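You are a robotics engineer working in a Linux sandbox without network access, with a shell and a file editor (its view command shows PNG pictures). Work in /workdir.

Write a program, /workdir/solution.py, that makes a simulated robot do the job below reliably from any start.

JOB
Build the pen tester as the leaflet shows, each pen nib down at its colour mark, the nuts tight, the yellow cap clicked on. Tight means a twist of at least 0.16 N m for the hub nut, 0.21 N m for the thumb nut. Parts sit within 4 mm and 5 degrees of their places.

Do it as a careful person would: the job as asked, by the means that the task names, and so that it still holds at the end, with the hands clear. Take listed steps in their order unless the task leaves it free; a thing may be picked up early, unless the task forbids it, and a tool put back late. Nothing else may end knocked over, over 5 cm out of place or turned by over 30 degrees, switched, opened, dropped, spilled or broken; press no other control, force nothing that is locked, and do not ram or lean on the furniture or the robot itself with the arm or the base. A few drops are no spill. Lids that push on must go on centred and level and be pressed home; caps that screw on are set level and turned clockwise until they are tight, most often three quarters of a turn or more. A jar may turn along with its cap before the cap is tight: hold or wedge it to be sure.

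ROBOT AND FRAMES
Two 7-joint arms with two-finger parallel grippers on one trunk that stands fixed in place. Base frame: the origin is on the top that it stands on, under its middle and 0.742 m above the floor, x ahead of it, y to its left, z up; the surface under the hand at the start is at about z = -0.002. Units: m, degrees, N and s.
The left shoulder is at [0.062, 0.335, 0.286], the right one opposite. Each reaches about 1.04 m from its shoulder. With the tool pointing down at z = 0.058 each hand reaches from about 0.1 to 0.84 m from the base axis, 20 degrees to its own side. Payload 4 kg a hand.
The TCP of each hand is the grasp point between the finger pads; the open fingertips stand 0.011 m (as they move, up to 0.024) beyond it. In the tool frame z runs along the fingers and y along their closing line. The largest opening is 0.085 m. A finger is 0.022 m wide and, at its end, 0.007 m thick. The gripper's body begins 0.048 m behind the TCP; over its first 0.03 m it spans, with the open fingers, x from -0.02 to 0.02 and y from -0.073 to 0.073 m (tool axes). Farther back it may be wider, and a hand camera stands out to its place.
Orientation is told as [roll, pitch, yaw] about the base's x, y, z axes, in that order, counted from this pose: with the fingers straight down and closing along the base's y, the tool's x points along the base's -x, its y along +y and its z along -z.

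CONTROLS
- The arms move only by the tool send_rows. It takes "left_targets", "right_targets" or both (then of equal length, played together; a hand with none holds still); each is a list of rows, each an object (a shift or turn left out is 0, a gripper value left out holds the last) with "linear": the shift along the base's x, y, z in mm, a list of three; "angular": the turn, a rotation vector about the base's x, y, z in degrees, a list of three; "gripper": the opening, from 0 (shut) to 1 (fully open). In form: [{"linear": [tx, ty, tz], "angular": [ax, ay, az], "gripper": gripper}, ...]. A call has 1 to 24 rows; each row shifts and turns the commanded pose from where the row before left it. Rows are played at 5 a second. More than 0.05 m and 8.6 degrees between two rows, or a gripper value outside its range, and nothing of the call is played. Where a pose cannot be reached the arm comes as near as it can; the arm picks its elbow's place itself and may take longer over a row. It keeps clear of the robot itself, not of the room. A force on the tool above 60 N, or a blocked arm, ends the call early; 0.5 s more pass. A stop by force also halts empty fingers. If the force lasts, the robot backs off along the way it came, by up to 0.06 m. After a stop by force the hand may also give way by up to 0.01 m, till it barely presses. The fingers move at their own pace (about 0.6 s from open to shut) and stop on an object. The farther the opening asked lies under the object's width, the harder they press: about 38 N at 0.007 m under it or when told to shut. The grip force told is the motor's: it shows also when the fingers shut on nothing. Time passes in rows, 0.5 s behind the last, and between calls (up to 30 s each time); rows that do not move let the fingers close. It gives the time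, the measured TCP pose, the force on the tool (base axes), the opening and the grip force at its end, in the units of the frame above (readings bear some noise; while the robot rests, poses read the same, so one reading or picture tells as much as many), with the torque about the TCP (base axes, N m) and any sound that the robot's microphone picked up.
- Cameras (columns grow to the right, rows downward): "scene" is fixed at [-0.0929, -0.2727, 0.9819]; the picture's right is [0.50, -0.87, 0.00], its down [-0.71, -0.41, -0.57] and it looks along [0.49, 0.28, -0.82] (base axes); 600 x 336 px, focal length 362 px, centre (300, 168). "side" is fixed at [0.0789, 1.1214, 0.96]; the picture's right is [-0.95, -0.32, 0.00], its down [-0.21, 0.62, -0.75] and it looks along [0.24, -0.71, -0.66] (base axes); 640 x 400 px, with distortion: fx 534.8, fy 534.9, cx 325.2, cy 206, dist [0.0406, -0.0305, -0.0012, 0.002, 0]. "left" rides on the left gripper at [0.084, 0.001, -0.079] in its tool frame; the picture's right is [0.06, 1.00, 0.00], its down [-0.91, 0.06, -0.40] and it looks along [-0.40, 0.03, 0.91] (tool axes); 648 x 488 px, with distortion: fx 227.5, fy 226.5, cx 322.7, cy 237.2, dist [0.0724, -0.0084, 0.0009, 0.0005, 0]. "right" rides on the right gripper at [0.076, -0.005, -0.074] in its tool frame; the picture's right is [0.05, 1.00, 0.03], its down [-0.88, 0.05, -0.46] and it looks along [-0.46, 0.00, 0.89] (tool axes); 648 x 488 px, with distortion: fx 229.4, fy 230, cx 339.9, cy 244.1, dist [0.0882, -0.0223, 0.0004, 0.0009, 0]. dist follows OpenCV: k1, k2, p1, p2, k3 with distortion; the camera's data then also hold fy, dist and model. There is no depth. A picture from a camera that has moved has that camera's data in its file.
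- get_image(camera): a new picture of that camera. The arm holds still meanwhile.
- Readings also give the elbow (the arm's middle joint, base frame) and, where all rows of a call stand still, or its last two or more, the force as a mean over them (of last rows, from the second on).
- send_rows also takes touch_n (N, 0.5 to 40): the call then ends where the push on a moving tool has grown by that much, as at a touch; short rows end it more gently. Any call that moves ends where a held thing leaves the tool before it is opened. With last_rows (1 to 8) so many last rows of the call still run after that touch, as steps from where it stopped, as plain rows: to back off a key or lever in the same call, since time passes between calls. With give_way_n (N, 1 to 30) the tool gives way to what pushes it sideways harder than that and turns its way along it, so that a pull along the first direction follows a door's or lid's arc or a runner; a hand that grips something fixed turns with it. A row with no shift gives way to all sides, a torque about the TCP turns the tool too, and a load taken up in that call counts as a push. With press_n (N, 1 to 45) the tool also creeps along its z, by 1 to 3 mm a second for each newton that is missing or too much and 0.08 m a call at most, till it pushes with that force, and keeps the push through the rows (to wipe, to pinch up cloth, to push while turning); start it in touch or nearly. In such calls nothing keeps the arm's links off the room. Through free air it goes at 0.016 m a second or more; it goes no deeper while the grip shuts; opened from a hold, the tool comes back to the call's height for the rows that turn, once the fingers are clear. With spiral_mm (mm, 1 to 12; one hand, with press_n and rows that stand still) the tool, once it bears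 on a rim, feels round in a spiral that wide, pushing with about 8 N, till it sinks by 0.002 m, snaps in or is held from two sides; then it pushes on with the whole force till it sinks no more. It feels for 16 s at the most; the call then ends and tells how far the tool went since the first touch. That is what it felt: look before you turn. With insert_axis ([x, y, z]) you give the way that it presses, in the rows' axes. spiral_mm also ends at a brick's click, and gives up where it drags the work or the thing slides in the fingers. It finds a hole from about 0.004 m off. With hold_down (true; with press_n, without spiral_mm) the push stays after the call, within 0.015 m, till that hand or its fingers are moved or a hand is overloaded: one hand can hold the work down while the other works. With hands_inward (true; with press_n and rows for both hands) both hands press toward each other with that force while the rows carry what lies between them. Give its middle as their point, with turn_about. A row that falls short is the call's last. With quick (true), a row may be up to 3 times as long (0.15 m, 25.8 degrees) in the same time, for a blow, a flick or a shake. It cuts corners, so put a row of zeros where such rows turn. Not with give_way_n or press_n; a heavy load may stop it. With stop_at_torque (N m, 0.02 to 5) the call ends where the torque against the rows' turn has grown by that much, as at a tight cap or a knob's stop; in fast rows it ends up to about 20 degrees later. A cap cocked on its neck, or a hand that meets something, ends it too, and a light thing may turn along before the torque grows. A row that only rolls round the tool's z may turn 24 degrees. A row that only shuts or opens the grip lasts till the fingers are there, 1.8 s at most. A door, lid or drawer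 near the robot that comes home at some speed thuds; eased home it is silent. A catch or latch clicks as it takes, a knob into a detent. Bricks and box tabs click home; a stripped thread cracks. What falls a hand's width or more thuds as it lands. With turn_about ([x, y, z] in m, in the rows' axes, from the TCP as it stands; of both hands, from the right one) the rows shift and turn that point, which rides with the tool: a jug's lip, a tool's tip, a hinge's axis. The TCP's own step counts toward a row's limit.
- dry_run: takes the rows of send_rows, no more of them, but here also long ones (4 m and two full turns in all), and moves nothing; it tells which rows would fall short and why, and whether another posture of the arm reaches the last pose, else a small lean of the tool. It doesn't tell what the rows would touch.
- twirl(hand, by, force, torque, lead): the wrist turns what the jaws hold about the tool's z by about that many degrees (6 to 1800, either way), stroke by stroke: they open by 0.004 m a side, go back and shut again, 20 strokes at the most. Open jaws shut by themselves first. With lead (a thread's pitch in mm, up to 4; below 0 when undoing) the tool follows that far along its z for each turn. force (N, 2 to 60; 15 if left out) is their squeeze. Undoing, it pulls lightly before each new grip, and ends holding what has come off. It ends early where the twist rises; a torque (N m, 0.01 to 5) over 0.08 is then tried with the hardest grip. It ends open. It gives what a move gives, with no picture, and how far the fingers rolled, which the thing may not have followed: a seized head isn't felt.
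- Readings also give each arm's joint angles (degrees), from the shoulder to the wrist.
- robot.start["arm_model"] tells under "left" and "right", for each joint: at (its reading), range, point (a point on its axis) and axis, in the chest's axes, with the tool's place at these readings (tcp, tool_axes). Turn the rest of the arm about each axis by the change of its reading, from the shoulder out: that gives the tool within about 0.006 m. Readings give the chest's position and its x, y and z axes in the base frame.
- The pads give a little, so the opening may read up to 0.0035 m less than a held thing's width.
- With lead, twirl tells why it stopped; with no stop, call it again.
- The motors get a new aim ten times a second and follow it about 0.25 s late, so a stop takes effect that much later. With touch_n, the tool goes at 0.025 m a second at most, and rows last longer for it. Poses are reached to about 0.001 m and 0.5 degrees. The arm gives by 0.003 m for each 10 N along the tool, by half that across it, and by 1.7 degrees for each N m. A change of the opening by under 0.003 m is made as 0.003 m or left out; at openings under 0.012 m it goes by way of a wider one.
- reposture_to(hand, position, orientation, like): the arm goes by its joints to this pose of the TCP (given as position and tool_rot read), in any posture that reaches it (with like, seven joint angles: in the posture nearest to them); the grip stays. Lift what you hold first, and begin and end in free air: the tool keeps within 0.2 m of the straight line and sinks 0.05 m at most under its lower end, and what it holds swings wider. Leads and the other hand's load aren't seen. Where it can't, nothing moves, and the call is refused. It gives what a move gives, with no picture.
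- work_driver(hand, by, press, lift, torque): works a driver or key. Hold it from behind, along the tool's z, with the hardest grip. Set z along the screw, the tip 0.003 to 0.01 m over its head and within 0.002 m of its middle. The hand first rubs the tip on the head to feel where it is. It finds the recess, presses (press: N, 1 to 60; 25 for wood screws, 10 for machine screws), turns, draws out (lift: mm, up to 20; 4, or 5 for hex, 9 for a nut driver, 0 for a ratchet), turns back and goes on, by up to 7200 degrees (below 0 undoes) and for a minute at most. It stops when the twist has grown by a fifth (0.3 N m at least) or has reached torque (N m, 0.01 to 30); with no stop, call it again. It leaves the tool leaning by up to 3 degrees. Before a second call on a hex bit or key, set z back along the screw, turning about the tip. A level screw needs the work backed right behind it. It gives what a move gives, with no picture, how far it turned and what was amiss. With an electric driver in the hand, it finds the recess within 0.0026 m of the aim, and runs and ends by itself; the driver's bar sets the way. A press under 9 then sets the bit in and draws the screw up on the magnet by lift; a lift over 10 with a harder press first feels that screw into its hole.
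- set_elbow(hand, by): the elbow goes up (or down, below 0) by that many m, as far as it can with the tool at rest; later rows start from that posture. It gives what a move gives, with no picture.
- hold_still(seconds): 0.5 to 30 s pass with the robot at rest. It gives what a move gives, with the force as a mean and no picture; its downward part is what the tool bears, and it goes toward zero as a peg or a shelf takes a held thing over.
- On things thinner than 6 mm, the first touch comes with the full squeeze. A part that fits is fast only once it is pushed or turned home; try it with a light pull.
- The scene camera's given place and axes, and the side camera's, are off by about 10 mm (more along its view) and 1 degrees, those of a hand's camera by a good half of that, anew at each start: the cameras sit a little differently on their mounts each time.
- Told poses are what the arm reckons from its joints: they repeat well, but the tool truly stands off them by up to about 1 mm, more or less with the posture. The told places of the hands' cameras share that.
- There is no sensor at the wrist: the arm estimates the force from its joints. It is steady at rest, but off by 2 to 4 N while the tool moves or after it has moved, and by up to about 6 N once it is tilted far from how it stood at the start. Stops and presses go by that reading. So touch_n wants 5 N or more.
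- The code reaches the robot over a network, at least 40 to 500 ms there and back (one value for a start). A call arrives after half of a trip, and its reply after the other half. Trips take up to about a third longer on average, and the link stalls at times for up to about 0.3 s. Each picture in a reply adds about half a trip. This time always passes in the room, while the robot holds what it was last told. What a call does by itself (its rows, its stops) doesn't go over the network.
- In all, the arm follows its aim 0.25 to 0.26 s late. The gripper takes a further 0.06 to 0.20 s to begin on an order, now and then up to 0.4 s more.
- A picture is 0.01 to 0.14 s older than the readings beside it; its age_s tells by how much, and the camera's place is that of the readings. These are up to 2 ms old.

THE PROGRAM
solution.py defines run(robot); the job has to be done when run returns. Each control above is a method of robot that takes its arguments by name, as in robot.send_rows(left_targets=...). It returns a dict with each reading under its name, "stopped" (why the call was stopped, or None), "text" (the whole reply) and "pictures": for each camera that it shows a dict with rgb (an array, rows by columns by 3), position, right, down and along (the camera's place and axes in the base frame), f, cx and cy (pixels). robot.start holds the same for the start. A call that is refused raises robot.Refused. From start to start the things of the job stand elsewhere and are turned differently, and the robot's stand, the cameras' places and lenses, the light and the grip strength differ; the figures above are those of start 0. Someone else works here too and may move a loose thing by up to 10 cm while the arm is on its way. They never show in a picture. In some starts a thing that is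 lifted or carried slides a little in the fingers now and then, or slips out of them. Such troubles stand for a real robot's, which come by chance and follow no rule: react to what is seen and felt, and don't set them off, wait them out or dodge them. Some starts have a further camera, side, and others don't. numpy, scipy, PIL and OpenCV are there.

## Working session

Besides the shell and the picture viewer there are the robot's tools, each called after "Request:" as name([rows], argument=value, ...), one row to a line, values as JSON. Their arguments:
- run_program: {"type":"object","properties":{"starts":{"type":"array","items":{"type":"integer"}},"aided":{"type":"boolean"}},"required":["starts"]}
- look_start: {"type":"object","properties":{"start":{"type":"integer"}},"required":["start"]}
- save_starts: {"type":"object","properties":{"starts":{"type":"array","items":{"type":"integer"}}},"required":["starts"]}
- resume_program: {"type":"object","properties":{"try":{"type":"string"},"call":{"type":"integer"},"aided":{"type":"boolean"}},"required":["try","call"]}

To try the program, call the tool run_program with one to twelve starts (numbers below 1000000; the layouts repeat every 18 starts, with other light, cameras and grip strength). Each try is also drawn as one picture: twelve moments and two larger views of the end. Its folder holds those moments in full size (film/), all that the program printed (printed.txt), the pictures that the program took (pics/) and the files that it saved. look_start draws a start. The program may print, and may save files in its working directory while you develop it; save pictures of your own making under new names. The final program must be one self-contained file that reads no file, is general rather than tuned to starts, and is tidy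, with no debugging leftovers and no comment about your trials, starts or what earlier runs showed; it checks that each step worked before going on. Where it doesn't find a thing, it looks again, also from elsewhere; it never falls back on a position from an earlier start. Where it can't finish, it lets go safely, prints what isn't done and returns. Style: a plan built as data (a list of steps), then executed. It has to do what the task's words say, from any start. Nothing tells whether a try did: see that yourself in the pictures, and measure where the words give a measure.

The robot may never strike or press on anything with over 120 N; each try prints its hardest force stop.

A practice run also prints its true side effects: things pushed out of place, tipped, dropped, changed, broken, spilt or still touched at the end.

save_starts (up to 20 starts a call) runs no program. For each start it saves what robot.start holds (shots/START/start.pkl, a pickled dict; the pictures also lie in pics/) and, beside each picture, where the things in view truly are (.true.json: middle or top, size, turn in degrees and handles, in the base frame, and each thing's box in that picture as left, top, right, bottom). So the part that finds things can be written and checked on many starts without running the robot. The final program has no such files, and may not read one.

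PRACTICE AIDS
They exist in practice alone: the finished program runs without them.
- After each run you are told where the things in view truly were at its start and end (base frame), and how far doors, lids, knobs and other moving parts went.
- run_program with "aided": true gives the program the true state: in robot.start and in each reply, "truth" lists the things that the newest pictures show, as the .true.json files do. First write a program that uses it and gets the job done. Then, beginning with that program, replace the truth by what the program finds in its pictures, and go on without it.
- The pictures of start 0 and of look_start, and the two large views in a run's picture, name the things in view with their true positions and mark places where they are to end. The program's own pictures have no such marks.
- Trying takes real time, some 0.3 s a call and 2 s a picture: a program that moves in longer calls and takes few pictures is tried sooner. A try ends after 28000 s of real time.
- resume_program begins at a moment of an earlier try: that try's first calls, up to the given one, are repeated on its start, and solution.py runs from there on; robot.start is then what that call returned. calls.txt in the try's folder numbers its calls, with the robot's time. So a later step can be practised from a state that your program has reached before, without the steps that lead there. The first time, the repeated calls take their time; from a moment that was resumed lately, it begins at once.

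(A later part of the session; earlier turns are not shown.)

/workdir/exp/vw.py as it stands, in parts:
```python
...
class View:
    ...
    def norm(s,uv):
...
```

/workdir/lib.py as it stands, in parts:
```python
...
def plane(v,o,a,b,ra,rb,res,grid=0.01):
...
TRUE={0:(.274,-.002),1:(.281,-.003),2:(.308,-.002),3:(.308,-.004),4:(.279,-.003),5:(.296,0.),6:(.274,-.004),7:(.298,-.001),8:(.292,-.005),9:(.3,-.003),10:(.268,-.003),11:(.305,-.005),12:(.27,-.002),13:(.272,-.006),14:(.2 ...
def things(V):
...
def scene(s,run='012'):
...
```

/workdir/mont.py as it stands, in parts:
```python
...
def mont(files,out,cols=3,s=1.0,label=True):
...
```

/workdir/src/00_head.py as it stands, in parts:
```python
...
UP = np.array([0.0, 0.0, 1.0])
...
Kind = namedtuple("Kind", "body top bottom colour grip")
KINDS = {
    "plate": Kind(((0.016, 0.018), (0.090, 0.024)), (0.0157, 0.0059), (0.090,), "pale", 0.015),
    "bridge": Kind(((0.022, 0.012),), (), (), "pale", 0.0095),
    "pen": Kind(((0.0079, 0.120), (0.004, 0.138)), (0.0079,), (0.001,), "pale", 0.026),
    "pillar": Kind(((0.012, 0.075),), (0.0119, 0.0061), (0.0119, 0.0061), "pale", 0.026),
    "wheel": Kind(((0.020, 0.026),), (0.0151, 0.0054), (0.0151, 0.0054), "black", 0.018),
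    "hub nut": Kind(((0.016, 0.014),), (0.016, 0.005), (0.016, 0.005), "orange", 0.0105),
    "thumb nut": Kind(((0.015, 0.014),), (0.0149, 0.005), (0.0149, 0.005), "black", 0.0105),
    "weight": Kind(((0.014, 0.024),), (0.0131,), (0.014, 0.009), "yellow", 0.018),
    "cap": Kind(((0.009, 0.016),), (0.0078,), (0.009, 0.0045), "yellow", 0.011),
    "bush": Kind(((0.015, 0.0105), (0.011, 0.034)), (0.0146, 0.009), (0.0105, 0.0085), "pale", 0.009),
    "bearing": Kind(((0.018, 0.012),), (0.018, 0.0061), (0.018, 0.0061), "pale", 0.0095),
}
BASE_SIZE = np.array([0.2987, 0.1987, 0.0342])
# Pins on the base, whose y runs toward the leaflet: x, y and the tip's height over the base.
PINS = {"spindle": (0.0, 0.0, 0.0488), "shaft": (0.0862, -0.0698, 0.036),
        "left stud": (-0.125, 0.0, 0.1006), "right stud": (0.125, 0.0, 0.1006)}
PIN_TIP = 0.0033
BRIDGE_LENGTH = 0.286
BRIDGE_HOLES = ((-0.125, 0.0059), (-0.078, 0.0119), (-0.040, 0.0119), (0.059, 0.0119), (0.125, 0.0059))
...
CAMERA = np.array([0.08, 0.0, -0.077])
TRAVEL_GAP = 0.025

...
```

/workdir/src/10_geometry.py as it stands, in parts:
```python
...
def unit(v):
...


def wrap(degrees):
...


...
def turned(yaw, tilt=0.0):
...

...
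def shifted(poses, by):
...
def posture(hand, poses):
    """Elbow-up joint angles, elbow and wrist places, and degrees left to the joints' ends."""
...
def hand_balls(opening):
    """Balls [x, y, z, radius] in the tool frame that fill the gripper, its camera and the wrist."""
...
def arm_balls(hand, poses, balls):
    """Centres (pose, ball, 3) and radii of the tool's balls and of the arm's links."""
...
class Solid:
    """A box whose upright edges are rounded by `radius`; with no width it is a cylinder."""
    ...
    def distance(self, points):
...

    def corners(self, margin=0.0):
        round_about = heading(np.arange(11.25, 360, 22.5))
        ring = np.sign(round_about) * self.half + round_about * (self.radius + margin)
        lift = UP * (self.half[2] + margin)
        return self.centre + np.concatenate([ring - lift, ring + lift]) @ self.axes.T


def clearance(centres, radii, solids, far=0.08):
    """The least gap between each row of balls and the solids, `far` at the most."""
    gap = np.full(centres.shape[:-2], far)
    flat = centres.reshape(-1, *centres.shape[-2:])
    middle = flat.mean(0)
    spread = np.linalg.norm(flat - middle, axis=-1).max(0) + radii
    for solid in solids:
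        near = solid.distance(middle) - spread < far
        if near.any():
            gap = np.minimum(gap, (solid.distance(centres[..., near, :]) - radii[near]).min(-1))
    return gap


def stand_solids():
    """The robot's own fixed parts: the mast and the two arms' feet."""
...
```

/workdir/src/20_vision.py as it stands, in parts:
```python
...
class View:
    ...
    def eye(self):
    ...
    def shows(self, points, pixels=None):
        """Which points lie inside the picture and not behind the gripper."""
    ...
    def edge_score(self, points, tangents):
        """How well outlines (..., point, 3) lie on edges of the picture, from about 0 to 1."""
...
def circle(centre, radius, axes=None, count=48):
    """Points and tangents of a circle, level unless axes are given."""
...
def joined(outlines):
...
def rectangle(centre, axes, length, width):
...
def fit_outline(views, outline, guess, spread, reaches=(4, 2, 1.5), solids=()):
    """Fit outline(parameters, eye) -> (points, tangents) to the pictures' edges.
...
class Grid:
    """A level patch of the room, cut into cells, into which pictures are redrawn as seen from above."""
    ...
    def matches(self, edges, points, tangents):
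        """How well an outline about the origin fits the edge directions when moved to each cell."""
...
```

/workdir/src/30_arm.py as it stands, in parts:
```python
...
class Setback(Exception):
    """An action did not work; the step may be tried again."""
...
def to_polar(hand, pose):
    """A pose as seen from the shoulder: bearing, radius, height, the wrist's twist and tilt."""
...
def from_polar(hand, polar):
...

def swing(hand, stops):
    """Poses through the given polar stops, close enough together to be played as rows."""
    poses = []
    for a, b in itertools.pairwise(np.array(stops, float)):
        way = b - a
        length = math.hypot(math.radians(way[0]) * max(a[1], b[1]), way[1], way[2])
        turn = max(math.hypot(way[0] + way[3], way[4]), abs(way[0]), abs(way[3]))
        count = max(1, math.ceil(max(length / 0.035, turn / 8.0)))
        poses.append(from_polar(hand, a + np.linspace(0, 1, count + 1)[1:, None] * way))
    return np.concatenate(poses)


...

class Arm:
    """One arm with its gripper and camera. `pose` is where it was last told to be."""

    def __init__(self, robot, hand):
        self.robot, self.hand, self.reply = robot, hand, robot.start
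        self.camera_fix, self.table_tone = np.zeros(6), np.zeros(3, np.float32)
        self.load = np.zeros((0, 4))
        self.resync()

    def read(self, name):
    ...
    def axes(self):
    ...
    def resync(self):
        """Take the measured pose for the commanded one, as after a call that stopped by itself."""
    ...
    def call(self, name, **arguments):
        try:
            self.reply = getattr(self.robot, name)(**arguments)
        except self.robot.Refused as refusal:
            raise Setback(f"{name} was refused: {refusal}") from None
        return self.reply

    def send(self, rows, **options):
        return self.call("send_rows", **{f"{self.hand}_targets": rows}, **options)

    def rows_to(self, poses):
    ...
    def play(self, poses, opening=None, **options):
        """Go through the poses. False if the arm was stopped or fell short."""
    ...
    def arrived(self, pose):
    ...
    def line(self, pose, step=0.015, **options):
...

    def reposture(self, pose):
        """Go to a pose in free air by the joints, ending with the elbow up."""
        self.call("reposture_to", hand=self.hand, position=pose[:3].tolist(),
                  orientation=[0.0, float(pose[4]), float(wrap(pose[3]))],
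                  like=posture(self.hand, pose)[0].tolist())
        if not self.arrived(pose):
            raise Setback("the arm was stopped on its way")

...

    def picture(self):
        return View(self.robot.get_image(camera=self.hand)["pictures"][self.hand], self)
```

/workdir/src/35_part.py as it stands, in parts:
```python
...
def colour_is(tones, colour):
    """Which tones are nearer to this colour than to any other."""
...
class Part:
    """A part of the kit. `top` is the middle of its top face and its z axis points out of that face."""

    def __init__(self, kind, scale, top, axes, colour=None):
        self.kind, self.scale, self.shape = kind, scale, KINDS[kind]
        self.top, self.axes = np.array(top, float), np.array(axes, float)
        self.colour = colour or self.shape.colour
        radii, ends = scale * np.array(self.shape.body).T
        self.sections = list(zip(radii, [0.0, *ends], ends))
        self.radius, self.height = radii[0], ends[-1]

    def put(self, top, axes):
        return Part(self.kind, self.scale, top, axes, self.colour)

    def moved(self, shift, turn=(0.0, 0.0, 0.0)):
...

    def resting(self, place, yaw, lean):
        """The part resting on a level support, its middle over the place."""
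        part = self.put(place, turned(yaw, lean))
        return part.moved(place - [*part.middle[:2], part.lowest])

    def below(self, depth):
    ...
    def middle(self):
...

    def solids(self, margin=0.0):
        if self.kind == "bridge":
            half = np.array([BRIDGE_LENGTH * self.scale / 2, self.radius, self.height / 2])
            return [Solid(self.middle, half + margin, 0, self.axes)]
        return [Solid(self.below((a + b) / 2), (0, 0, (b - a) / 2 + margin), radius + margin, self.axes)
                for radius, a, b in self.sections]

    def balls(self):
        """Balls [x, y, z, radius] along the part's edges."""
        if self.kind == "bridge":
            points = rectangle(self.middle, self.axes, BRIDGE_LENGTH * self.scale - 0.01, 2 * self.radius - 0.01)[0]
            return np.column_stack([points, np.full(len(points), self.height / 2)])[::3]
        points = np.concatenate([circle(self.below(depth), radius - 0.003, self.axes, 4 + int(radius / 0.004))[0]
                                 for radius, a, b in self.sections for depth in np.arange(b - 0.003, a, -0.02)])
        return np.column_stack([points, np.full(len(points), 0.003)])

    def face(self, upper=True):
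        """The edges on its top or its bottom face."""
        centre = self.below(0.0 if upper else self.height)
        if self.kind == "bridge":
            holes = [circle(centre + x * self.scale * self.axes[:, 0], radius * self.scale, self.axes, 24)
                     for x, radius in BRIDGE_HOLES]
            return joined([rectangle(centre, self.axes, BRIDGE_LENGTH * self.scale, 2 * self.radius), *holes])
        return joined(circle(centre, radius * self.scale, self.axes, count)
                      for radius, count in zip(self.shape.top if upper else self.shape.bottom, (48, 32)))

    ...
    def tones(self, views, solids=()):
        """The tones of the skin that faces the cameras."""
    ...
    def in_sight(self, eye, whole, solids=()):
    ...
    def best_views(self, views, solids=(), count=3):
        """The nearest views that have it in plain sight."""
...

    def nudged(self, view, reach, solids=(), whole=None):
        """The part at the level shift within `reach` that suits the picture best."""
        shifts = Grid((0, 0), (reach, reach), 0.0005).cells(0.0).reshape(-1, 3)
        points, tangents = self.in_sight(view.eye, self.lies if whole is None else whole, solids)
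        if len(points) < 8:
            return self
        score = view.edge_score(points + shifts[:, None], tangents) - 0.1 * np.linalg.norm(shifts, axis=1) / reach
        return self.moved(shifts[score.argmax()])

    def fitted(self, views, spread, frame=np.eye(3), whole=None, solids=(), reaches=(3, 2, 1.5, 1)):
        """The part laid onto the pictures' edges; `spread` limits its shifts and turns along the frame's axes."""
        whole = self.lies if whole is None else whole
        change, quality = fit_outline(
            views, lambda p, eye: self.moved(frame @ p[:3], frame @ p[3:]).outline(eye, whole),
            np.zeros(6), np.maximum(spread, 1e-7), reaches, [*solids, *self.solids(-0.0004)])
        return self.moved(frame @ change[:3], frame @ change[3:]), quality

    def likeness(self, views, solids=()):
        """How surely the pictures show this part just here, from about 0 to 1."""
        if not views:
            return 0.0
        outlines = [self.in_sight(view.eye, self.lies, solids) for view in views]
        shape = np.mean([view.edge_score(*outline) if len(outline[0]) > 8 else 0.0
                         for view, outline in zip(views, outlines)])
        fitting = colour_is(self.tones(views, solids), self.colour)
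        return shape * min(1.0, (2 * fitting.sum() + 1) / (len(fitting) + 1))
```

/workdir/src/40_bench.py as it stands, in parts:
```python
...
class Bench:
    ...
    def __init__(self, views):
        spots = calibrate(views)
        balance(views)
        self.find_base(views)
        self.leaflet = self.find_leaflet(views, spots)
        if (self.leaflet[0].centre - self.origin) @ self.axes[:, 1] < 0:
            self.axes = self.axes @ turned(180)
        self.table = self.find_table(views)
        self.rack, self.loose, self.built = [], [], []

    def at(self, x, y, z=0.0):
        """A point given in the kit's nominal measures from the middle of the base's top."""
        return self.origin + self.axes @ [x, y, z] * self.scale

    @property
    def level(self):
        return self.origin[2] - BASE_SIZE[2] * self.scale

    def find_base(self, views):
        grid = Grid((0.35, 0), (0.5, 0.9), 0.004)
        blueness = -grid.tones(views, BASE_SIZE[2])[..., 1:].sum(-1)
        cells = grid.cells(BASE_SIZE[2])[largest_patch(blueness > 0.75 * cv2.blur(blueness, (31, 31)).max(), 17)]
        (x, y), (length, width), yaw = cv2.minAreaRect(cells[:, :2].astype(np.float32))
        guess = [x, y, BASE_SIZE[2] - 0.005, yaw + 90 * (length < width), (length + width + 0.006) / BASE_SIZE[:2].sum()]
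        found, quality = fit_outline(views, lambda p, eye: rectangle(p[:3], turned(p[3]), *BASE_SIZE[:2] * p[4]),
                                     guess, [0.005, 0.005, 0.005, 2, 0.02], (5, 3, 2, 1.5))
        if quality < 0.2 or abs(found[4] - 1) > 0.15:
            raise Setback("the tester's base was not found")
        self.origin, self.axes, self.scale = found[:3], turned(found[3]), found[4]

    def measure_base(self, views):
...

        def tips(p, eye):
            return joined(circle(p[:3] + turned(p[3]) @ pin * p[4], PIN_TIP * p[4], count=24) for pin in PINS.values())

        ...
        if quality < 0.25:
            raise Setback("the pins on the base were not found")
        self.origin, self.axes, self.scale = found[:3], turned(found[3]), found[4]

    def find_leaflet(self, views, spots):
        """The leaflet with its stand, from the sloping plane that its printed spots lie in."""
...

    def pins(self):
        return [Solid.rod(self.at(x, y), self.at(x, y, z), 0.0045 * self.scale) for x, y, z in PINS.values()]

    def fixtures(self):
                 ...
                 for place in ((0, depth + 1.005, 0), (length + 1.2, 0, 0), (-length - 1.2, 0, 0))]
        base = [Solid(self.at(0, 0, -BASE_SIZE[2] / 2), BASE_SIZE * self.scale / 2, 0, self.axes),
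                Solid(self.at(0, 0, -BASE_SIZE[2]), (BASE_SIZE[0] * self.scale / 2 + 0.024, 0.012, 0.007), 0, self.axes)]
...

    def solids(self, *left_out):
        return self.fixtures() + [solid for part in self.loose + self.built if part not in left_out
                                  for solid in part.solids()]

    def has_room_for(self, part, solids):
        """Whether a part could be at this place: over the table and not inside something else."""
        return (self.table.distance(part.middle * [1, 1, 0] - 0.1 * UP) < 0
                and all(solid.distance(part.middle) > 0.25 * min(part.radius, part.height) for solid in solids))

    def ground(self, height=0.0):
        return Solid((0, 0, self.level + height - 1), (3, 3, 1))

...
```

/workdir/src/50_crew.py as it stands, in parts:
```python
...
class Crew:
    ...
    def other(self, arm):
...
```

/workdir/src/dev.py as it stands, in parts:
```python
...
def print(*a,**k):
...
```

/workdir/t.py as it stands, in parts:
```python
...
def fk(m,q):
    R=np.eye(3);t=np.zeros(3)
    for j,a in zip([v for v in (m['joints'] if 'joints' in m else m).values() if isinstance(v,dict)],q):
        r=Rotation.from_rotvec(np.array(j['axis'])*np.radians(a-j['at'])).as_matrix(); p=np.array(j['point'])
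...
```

```bash
cd /workdir && python3 - <<'E'
s=open('t.py').read()
i=s.index("    for j,a in zip("); j=s.index("        t=R@(p")
s=s[:i]+"    for at,ax,p,a in zip(m['at'],np.array(m['axis']),np.array(m['point']),q):\n        r=Rotation.from_rotvec(ax*np.radians(a-at)).as_matrix()\n"+s[j:]
open('t.py','w').write(s)
E
python3 t.py
```

```text
52
[[18.5    0.054 -0.003 -0.001 -0.003  0.666]
 [27.3    0.06  -0.004 -0.003 -0.006  1.344]
 [32.7    0.076 -0.004 -0.001 -0.009  1.526]
 [34.8    0.076  0.001 -0.001  0.002  0.58 ]
 [40.2    0.016 -0.     0.     0.001  0.587]
 [42.4    0.104 -0.007  0.008 -0.009  2.873]
 [43.4    0.101 -0.005  0.005 -0.011  2.546]
 [45.9    0.078 -0.003 -0.008 -0.019  2.905]
 [47.6    0.086 -0.     0.001  0.003  1.119]
 [52.1    0.036 -0.001 -0.     0.004  0.949]
 [61.1    0.115 -0.002 -0.008 -0.014  3.521]
 [68.1    0.141 -0.011  0.    -0.022  4.915]
 [80.7    0.228 -0.012 -0.033 -0.047 12.08 ]]
[[104.8     0.181  -0.008  -0.004  -0.045  12.514]
 [106.5     0.084  -0.      0.002  -0.03    7.195]
 [140.2     0.203   0.03   -0.035   0.189  25.947]]
```

```bash
cd /workdir && python3 - <<'E'
s=open('src/30_arm.py').read()
i=s.index('def swing('); j=s.index('class Arm:')
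s=s[:i]+'''def swing(hand, stops, fineness=1):
    """Poses through the given polar stops, close enough together to be played as rows."""
    poses = []
    for a, b in itertools.pairwise(np.array(stops, float)):
        way = b - a
        length = math.hypot(math.radians(way[0]) * max(a[1], b[1]), way[1], way[2])
        turn = max(math.hypot(way[0] + way[3], way[4]), abs(way[0]), abs(way[3]))
        count = max(not poses, math.ceil(fineness * max(length / 0.035, turn / 8.0) - 1e-6))
        poses.append(from_polar(hand, a + np.linspace(0, 1, count + 1)[1:, None] * way))
    return np.concatenate(poses)


class Way:
    """The search for a route of one arm from one pose to another."""

    SPAN = np.array([40, 0.2, 0.2, 90, 25])

    def __init__(self, hand, start, goal, balls, solids):
        self.hand, self.balls, self.solids, self.ends = hand, balls, solids, np.array([start, goal])
        self.first, self.last = to_polar(hand, start), to_polar(hand, goal)
        self.end_gaps = clearance(*arm_balls(hand, self.ends, balls), solids)
        self.least_slack = min(0.0, posture(hand, self.ends)[3].min()) - 1.0

    def clear(self, stops, share):
        """Whether the stops can be passed with that share of the travel gap, or less near a tight end."""
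        poses = swing(self.hand, stops, 3)
        if posture(self.hand, poses)[3].min() < self.least_slack:
            return False
        away = np.linalg.norm((poses[:, None] - self.ends)[..., :3], axis=-1)
        near_ends = self.end_gaps - (1 - 0.8 * share) * np.abs(self.end_gaps) + 0.1 * share * away - 0.0005
        gaps = clearance(*arm_balls(self.hand, poses, self.balls), self.solids, TRAVEL_GAP)
        return (gaps >= np.minimum(share * TRAVEL_GAP, near_ends.min(1))).all()

    def plain(self, lowest):
        """The lowest clear route that goes up, across at `lowest` or higher, and down."""
        for share, height in itertools.product((1.0, 0.5), np.arange(lowest, max(0.47, lowest + 0.01), 0.03)):
            up, over = (np.array([*p[:2], max(p[2], height), *p[3:]]) for p in (self.first, self.last))
            vias = [[], [[*up[:3], *over[3:]]], [[*over[:3], *up[3:]]]]
            vias += [[[p[0], radius, *p[2:4], 0] for p in (up, over)] for radius in (0.3, 0.42) if share < 1]
            for via in vias:
                if self.clear(stops := [self.first, up, *via, over, self.last], share):
                    return swing(self.hand, stops)
        return None

    def winding(self):
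        """A route out of tight corners, from two random trees that grow toward each other."""
        rng, trees = np.random.default_rng(0), ([[self.first]], [[self.last]])

        def nearest(tree, stop):
            return tree[np.linalg.norm(([path[-1] for path in tree] - stop) / self.SPAN, axis=1).argmin()]

        for side in 800 * (0, 1):
            aim = rng.uniform(np.minimum(self.first, self.last) - self.SPAN,
                              np.maximum(self.first, self.last) + self.SPAN)
            path = nearest(trees[side], aim)
            stop = path[-1] + self.SPAN * unit((aim - path[-1]) / self.SPAN * (rng.random(5) < 0.6)) * rng.uniform(0.05, 0.6)
            if self.clear([path[-1], stop], 0.5):
                trees[side].append([*path, stop])
                rest = nearest(trees[1 - side], stop)
                if self.clear([stop, rest[-1]], 0.5):
                    return swing(self.hand, self.shortened([*path, stop, *rest[::-1]][::1 - 2 * side]))
        return None

    def shortened(self, stops):
        if len(stops) < 3:
            return stops
        skip = next((n for n in range(len(stops) - 1, 1, -1) if self.clear([stops[0], stops[n]], 0.5)), 1)
        return [stops[0], *self.shortened(stops[skip:])]


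'''+s[j:]
s=s.replace('''        self.load = np.zeros((0, 4))
''','''        self.held, self.heard = None, []
''')
s=s.replace('''    """One arm with its gripper and camera. `pose` is where it was last told to be."""''','''    """One arm. `pose` is where it was last told to be, `held` the part in its fingers, in the tool frame."""''')
s=s.replace('''    def balls(self):
        return np.concatenate([hand_balls(self.opening), self.load])
''','''    def balls(self):
        return np.concatenate([hand_balls(self.opening), *([self.held.balls()] if self.held else [])])

    def to_room(self, part):
        return part.put(self.position + self.axes @ part.top, self.axes @ part.axes)

    def to_tool(self, part):
        return part.put((part.top - self.position) @ self.axes, self.axes.T @ part.axes)

    def spans(self, part):
        """Whether the fingers stand as far apart as the part is wide."""
        return -0.0045 < self.opening - 2 * part.radius < 0.003
''')
s=s.replace('''            raise Setback(f"{name} was refused: {refusal}") from None
        return self.reply
''','''            raise Setback(f"{name} was refused: {refusal}") from None
        self.heard.append(str(self.reply.get("heard")))
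        if self.held and self.opening < 2 * self.held.radius - 0.005:
            self.resync()
            raise Setback(f"the {self.held.kind} slipped out of the fingers")
''')
s=s.replace("        return self.call(\"send_rows\"","        self.call(\"send_rows\"")
i=s.index('    def reposture(self'); j=s.index('    def picture(self)')
s=s[:i]+'''    def press(self, force, **options):
        self.send([{}] * 5, press_n=force, **options)
        self.resync()

    def raise_elbow(self, solids):
        """Twisting the wrist swings the elbow out. Put it back up, at a height where the hand has room to sway."""
        joints, elbow, _, _ = posture(self.hand, self.pose)
        change = np.abs(joints - self.read("joint angles")).max()
        if np.linalg.norm(elbow - self.read("elbow")) < 0.07 and change < 50:
            return
        poses = np.linspace(self.pose, shifted(self.pose, 0.09 * UP), 7)
        gaps = clearance(*arm_balls(self.hand, poses, self.balls()), solids)
        open_way = np.logical_and.accumulate((posture(self.hand, poses)[3] > 0) & (gaps > 0.005))
        for pose in poses[open_way & (gaps > min(0.012 + 0.022 * (change / 50) ** 2, 0.075))][:1]:
            raised = pose[2] > self.pose[2]
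            if raised and not self.line(pose, 0.03):
                raise Setback("the arm was stopped on its way")
            self.call("reposture_to", hand=self.hand, position=pose[:3].tolist(), like=joints.tolist(),
                      orientation=[0.0, float(pose[4]), float(wrap(pose[3]))])
            if not self.arrived(pose) or raised and not self.line(poses[0], 0.03):
                raise Setback("the arm was stopped on its way")

    def follow(self, route, solids, opening=None):
        twists = np.array([to_polar(self.hand, pose)[3] for pose in (self.pose, *route)])
        turned_by = np.cumsum(np.abs(np.diff(twists)))
        legs = math.ceil(turned_by[-1] / 150 + 1e-6)
        for leg in np.split(route, np.searchsorted(turned_by, np.arange(1, legs) * turned_by[-1] / legs)):
            if not self.play(leg, opening):
                raise Setback(f"the arm was stopped on its way ({self.reply['stopped']})")
            self.raise_elbow(solids)

'''+s[j:]
open('src/30_arm.py','w').write(s)

s=open('src/00_head.py').read()
s=s.replace("0.1987, 0.0342]","0.1987, 0.035]").replace("0.0, 0.0488)","0.0, 0.048)").replace("-0.0698, 0.036)","-0.0698, 0.0352)").replace("0.1006)","0.0998)")
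s=s.replace('((0.016, 0.018), (0.090, 0.024))','((0.016, 0.0185), (0.090, 0.024))')
s=s.replace('((0.0079, 0.120), (0.004, 0.138))','((0.0079, 0.112), (0.004, 0.138))')
s=s.replace('Kind(((0.016, 0.014),), (0.016, 0.005), (0.016, 0.005)','Kind(((0.0158, 0.014),), (0.0157, 0.005), (0.0157, 0.005)')
s=s.replace('Kind(((0.015, 0.014),), (0.0149, 0.005), (0.0149, 0.005)','Kind(((0.0148, 0.014),), (0.0146, 0.005), (0.0146, 0.005)')
s=s.replace('((0.015, 0.0105), (0.011, 0.034))','((0.015, 0.010), (0.011, 0.034))')
s=s.replace('''0.0095),
}
BASE_SIZE''','''0.0095),
    "pin": Kind(((0.0033, 0.002),), (0.0033,), (), "pale", 0.0),
    "hole": Kind(((0.0119, 0.002),), (0.0119,), (), "pale", 0.0),
}
BASE_SIZE''').replace("PIN_TIP = 0.0033\n","").replace("TRAVEL_GAP = 0.025","PAD = 0.011\nTRAVEL_GAP = 0.025\nAPPROACH = 0.04\nHOVER = 0.012").replace('(0.0105, 0.0085), "pale", 0.009)','(0.0105, 0.0085), "pale", 0.008)')
open('src/00_head.py','w').write(s)

s=open('src/40_bench.py').read()
s=s.replace("            return joined(circle(p[:3] + turned(p[3]) @ pin * p[4], PIN_TIP * p[4], count=24) for pin in PINS.values())",
"            return joined(Part(\"pin\", p[4], p[:3] + turned(p[3]) @ pin * p[4]).face() for pin in PINS.values())")
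s=s.replace("self.rack, self.loose, self.built = [], [], []","self.rack, self.missing, self.loose, self.built = [], [], [], {}")
s=s.replace("for part in self.loose + self.built if","for part in (*self.loose, *self.built.values()) if")
s=s.replace("> 0.25 * min(part.radius, part.height)","> 0.7 * min(part.radius, part.height / 2)")
open('src/40_bench.py','w').write(s)

s=open('src/10_geometry.py').read()
i=s.index('    def corners(self'); j=s.index('def clearance(')
s=s[:i]+'''    @property
    def ceiling(self):
        return self.centre[2] + np.abs(self.axes[2]) @ self.half + self.radius * np.hypot(*self.axes[2, :2])


'''+s[j:]
open('src/10_geometry.py','w').write(s)

s=open('src/35_part.py').read()
s=s.replace("def __init__(self, kind, scale, top, axes, colour=None):","def __init__(self, kind, scale, top, axes=np.eye(3), colour=None):")
i=s.index('    def balls(self):'); j=s.index('    def face(self')
s=s[:i]+'''    def balls(self):
        """Balls [x, y, z, radius] that fill the part."""
        if self.kind == "bridge":
            points = rectangle(self.middle, self.axes, BRIDGE_LENGTH * self.scale, 2 * self.radius - 0.012)[0]
            return np.column_stack([points, np.full(len(points), self.height / 2)])[::3]
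        rings = [circle(self.below(depth), ring, self.axes, 3 + int(ring / 0.003))[0]
                 for radius, a, b in self.sections for depth in np.arange(b - 0.003, a, -0.02)
                 for ring in np.linspace(radius - 0.003, 0, 2 + int(radius / 0.04))]
        return np.array([(*point, 0.003) for ring in rings for point in ring])

'''+s[j:]
i=s.index('    def nudged(self'); j=s.index('    def fitted(self')
s=s[:i]+'''    def nudged(self, views, reach, frame=np.eye(3), whole=None, solids=(), step=0.0007):
        """The part at the shift, within `reach` along each of the frame's axes, that suits the pictures best."""
        ticks = [step * np.arange(-round(far / step), round(far / step) + 1) for far in reach]
        shifts = np.array(list(itertools.product(*ticks))) @ frame.T
        score = -0.06 * np.linalg.norm(shifts, axis=1) / max(reach)
        for view in views:
            points, tangents = self.in_sight(view.eye, self.lies if whole is None else whole, solids)
            if len(points) > 8:
                score += view.edge_score(points + shifts[:, None], tangents) / len(views)
        return self.moved(shifts[score.argmax()])

'''+s[j:]
s=s.replace('''        change, quality = fit_outline(''','''        change, _ = fit_outline(''').replace("frame @ change[3:]), quality","frame @ change[3:])")
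i=s.index('    def likeness(self')
s=s[:i]+'''    def edge_score(self, view, whole, solids=()):
        points, tangents = self.in_sight(view.eye, whole, solids)
        return view.edge_score(points, tangents) if len(points) > 8 else 0.0

    def likeness(self, views, solids=()):
        """How surely the pictures show this part just here and this way up, from about 0 to 1."""
        if not views:
            return 0.0
        shape = np.mean([self.edge_score(view, self.lies, solids) for view in views])
        for radius in self.shape.bottom[len(self.shape.top):]:
            bore = circle(self.top, radius * self.scale, self.axes)
            shape -= 0.5 * max(0.0, np.mean([view.edge_score(*bore) * (unit(view.eye - self.top) @ self.axes[:, 2] > 0.3)
                                             for view in views]))
        fitting = colour_is(self.tones(views, solids), self.colour)
        return shape * min(1.0, (2 * fitting.sum() + 1) / (len(fitting) + 1))
'''
s=s.replace('''    def resting(self''','''    def flipped(self):
        return self.put(self.below(self.height), self.axes * [1, -1, -1])

    def resting(self''')
s=s.replace('''        self.radius, self.height = radii[0], ends[-1]
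''','''        self.radius, self.height = radii[0], ends[-1]
        self.reversible = self.shape.top == self.shape.bottom
        self.name = f"{self.colour} pen" if kind == "pen" else kind
''')
open('src/35_part.py','w').write(s)
E
cat > src/45_search.py <<'E'
# ---------------------------------------------------------------------------
# Finding parts in pictures
# ---------------------------------------------------------------------------

def sightings(views, model, lean, level):
    """Places where one of the pictures may show the model resting at that lean on that level, best first."""
    first = model.resting(level * UP, 0, lean)
    reach = BRIDGE_LENGTH / 2 if model.kind == "bridge" else first.lies * max(model.height / 2, 0.015)
    shapes = [model.resting(level * UP, yaw, lean) for yaw in np.linspace(0, 360, 1 + int(1400 * reach), endpoint=False)]
    z = first.middle[2] if first.lies else level + model.height
    outlines = [shape.in_sight((z + 0.3) * UP, shape.lies) for shape in shapes]
    found = []
    for view in views:
        half = np.clip(0.38, 1.1 * (view.eye[2] - z), 1.8 * (view.eye[2] - z))
        if half < 0.05:
            continue
        grid = Grid(view.eye, (half, half), half / (127 if reach > 0.03 else 255))
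        edges = grid.edges(view, z)
        scores = np.array([grid.matches(edges, *outline) for outline in outlines])
        best = scores.max(0)
        for row, column in np.argwhere((best == cv2.dilate(best, np.ones((15, 15)))) & (best > 0.17)):
            shape = shapes[scores[:, row, column].argmax()]
            found.append((best[row, column], shape.moved(grid.points(column, row, 0.0)), view))
    return [(part, view) for _, part, view in sorted(found, key=lambda item: -item[0])]


def confirmed(sighted, views, support, solids, most=14):
    """The sightings on the support that hold up in further pictures, as (likeness, part)."""
    tried, found = [], []
    for part, view in sighted:
        if (len(tried) == most or any(np.linalg.norm(part.top - top) < 0.005 for top in tried)
                or support.distance(np.array([*part.middle[:2], support.centre[2]])) > 0
                or not part.has_room(solids) or part.likeness([view]) < 0.15):
            continue
        tried.append(part.top)
        best = part.best_views(views, solids)
        if len(best) > 1:
            turn = 0.1 * (part.lies or part.kind == "bridge")
            for way_up in [part] + [part.flipped()] * (part.lies and len(part.sections) == 1 and not part.reversible):
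                way_up = way_up.fitted(best, [0.002, 0.002, 0.0002, 0, 0, turn], solids=solids)
                found.append((way_up.likeness(best, solids), way_up))
    return found


def find_parts(bench, views, fallen):
    """Enter the missing parts that the pictures show: standing ones, or `fallen` ones as well."""
    solids, found = bench.solids(), []
    for model in {part.name: part for part in bench.missing}.values():
        if model.kind == "pen":
            found += confirmed(sightings(views, model, 0, bench.level + RACK_FLOOR * bench.scale), views,
                               bench.table, [solid for solid in solids if solid not in bench.rack])
        for support, lean in itertools.product(bench.supports() if fallen else [bench.table], model.leans(fallen)):
            found += confirmed(sightings(views, model, lean, support.ceiling), views, support, solids)
    entered = []
    for likeness, part in sorted(found, key=lambda item: -item[0]):
        wanted = [model for model in bench.missing if model.name == part.name]
        if likeness > 0.25: print('   cand', part.name, round(likeness, 2), part.middle, round(part.lean), bool(wanted), part.has_room(entered))  # DEV
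        if likeness > 0.33 and wanted and part.has_room(entered):
            bench.missing.remove(min(wanted, key=lambda model: np.linalg.norm(model.top - part.top)))
            bench.loose.append(part)
            entered += part.solids()
    bench.find_rack()
E
python3 - <<'E'
s=open('/workdir/src/40_bench.py').read()
i=s.index('    def has_room_for('); j=s.index('    def ground(self')
s=s[:i]+'''    def supports(self):
        """The level faces on which a part may come to rest."""
        return [self.table, self.base()] + [part.solids()[-1] for part in (*self.loose, *self.built.values())
                                            if part.kind in ("plate", "bridge")]

    def lose(self, part):
        """Note that the part is no longer where it was thought to be."""
        self.loose = [other for other in self.loose if other is not part]
        self.missing.append(part)

'''+s[j:]
s=s.replace('''    def pins(self):''','''    def find_rack(self):
        pens = [part.top for part in self.loose if part.kind == "pen" and not part.lies]
        if len(pens) == 3 and not self.rack:
            centre = [*np.mean(pens, 0)[:2], self.level]
            self.rack = [Solid(centre, self.scale * np.array(half), 0, self.axes) for half in RACK_HALVES]

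    def base(self):
        return Solid(self.at(0, 0, -BASE_SIZE[2] / 2), BASE_SIZE * self.scale / 2, 0, self.axes)

    def pins(self):''')
i=s.index('        base = [Solid('); j=s.index('    def solids(self')
s=s[:i]+'''        lugs = Solid(self.at(0, 0, -BASE_SIZE[2]), (BASE_SIZE[0] * self.scale / 2 + 0.024, 0.012, 0.007), 0, self.axes)
        return [*walls, self.base(), lugs, *self.pins(), *self.leaflet, *self.rack, *stand_solids()]

'''+s[j:]
s=s.replace('''            raise Setback("the pins on the base were not found")
        self.origin, self.axes, self.scale = found[:3], turned(found[3]), found[4]
''','''            raise Setback("the pins on the base were not found")
        self.origin, self.axes, self.scale = found[:3], turned(found[3]), found[4]
        self.table.centre[2] = self.level - self.table.half[2]
''')
open('/workdir/src/40_bench.py','w').write(s)
s=open('/workdir/src/35_part.py').read()
s=s.replace('''    def solids(self, margin''','''    @property
    def lying_lean(self):
        return 80.0 if self.kind == "bush" else 90.0

    def leans(self, fallen):
        """The leans at which it stands by itself, or lies as well."""
        standing = [] if self.kind == "pen" else [0.0] if self.reversible or self.kind == "plate" else [0.0, 180.0]
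        return standing + [self.lying_lean] * (fallen and self.kind not in ("plate", "bridge"))

    def has_room(self, solids):
        return all(solid.distance(self.middle) > 0.7 * min(self.radius, self.height / 2) for solid in solids)

    def solids(self, margin''')
open('/workdir/src/35_part.py','w').write(s)
s=open('/workdir/src/00_head.py').read()
s=s.replace('BRIDGE_LENGTH =','RACK_HALVES = ((0.088, 0.023, 0.052), (0.112, 0.012, 0.007))\nRACK_FLOOR = 0.0037\nBRIDGE_LENGTH =')
open('/workdir/src/00_head.py','w').write(s)
E
rm cache/*; cat > t.py <<'E'
from lib import *
ims=[]
for s in (34,27,35):
    V,B=scene(s); T=things(V); print('==',s,B.level,TRUE[s%18])
    P=np.mean([t['centre'] for t in T if t['name']=='test pen'],0); P[2]=B.level+.05*B.scale
    print((P-B.origin)@B.axes/B.scale)
    for v in sorted([v for v in V if v.shows(P)],key=lambda v:np.linalg.norm(v.eye-P))[:2]:
        ims.append(plane(v,P,B.axes[:,0]*B.scale,B.axes[:,1]*B.scale,(-.13,.13),(-.045,.045),.00035))
mont(ims,'view/m.png',2)
E
python3 t.py
```

```text
== 34 -0.008198261073160983 (0.281, -0.007)
[-0.3249  0.1194  0.015 ]
== 27 -0.0030838159108038735 (0.3, -0.003)
[-0.3043  0.1099  0.015 ]
== 35 -0.0084812259908633 (0.304, -0.009)
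[-0.2998  0.1089  0.015 ]
```

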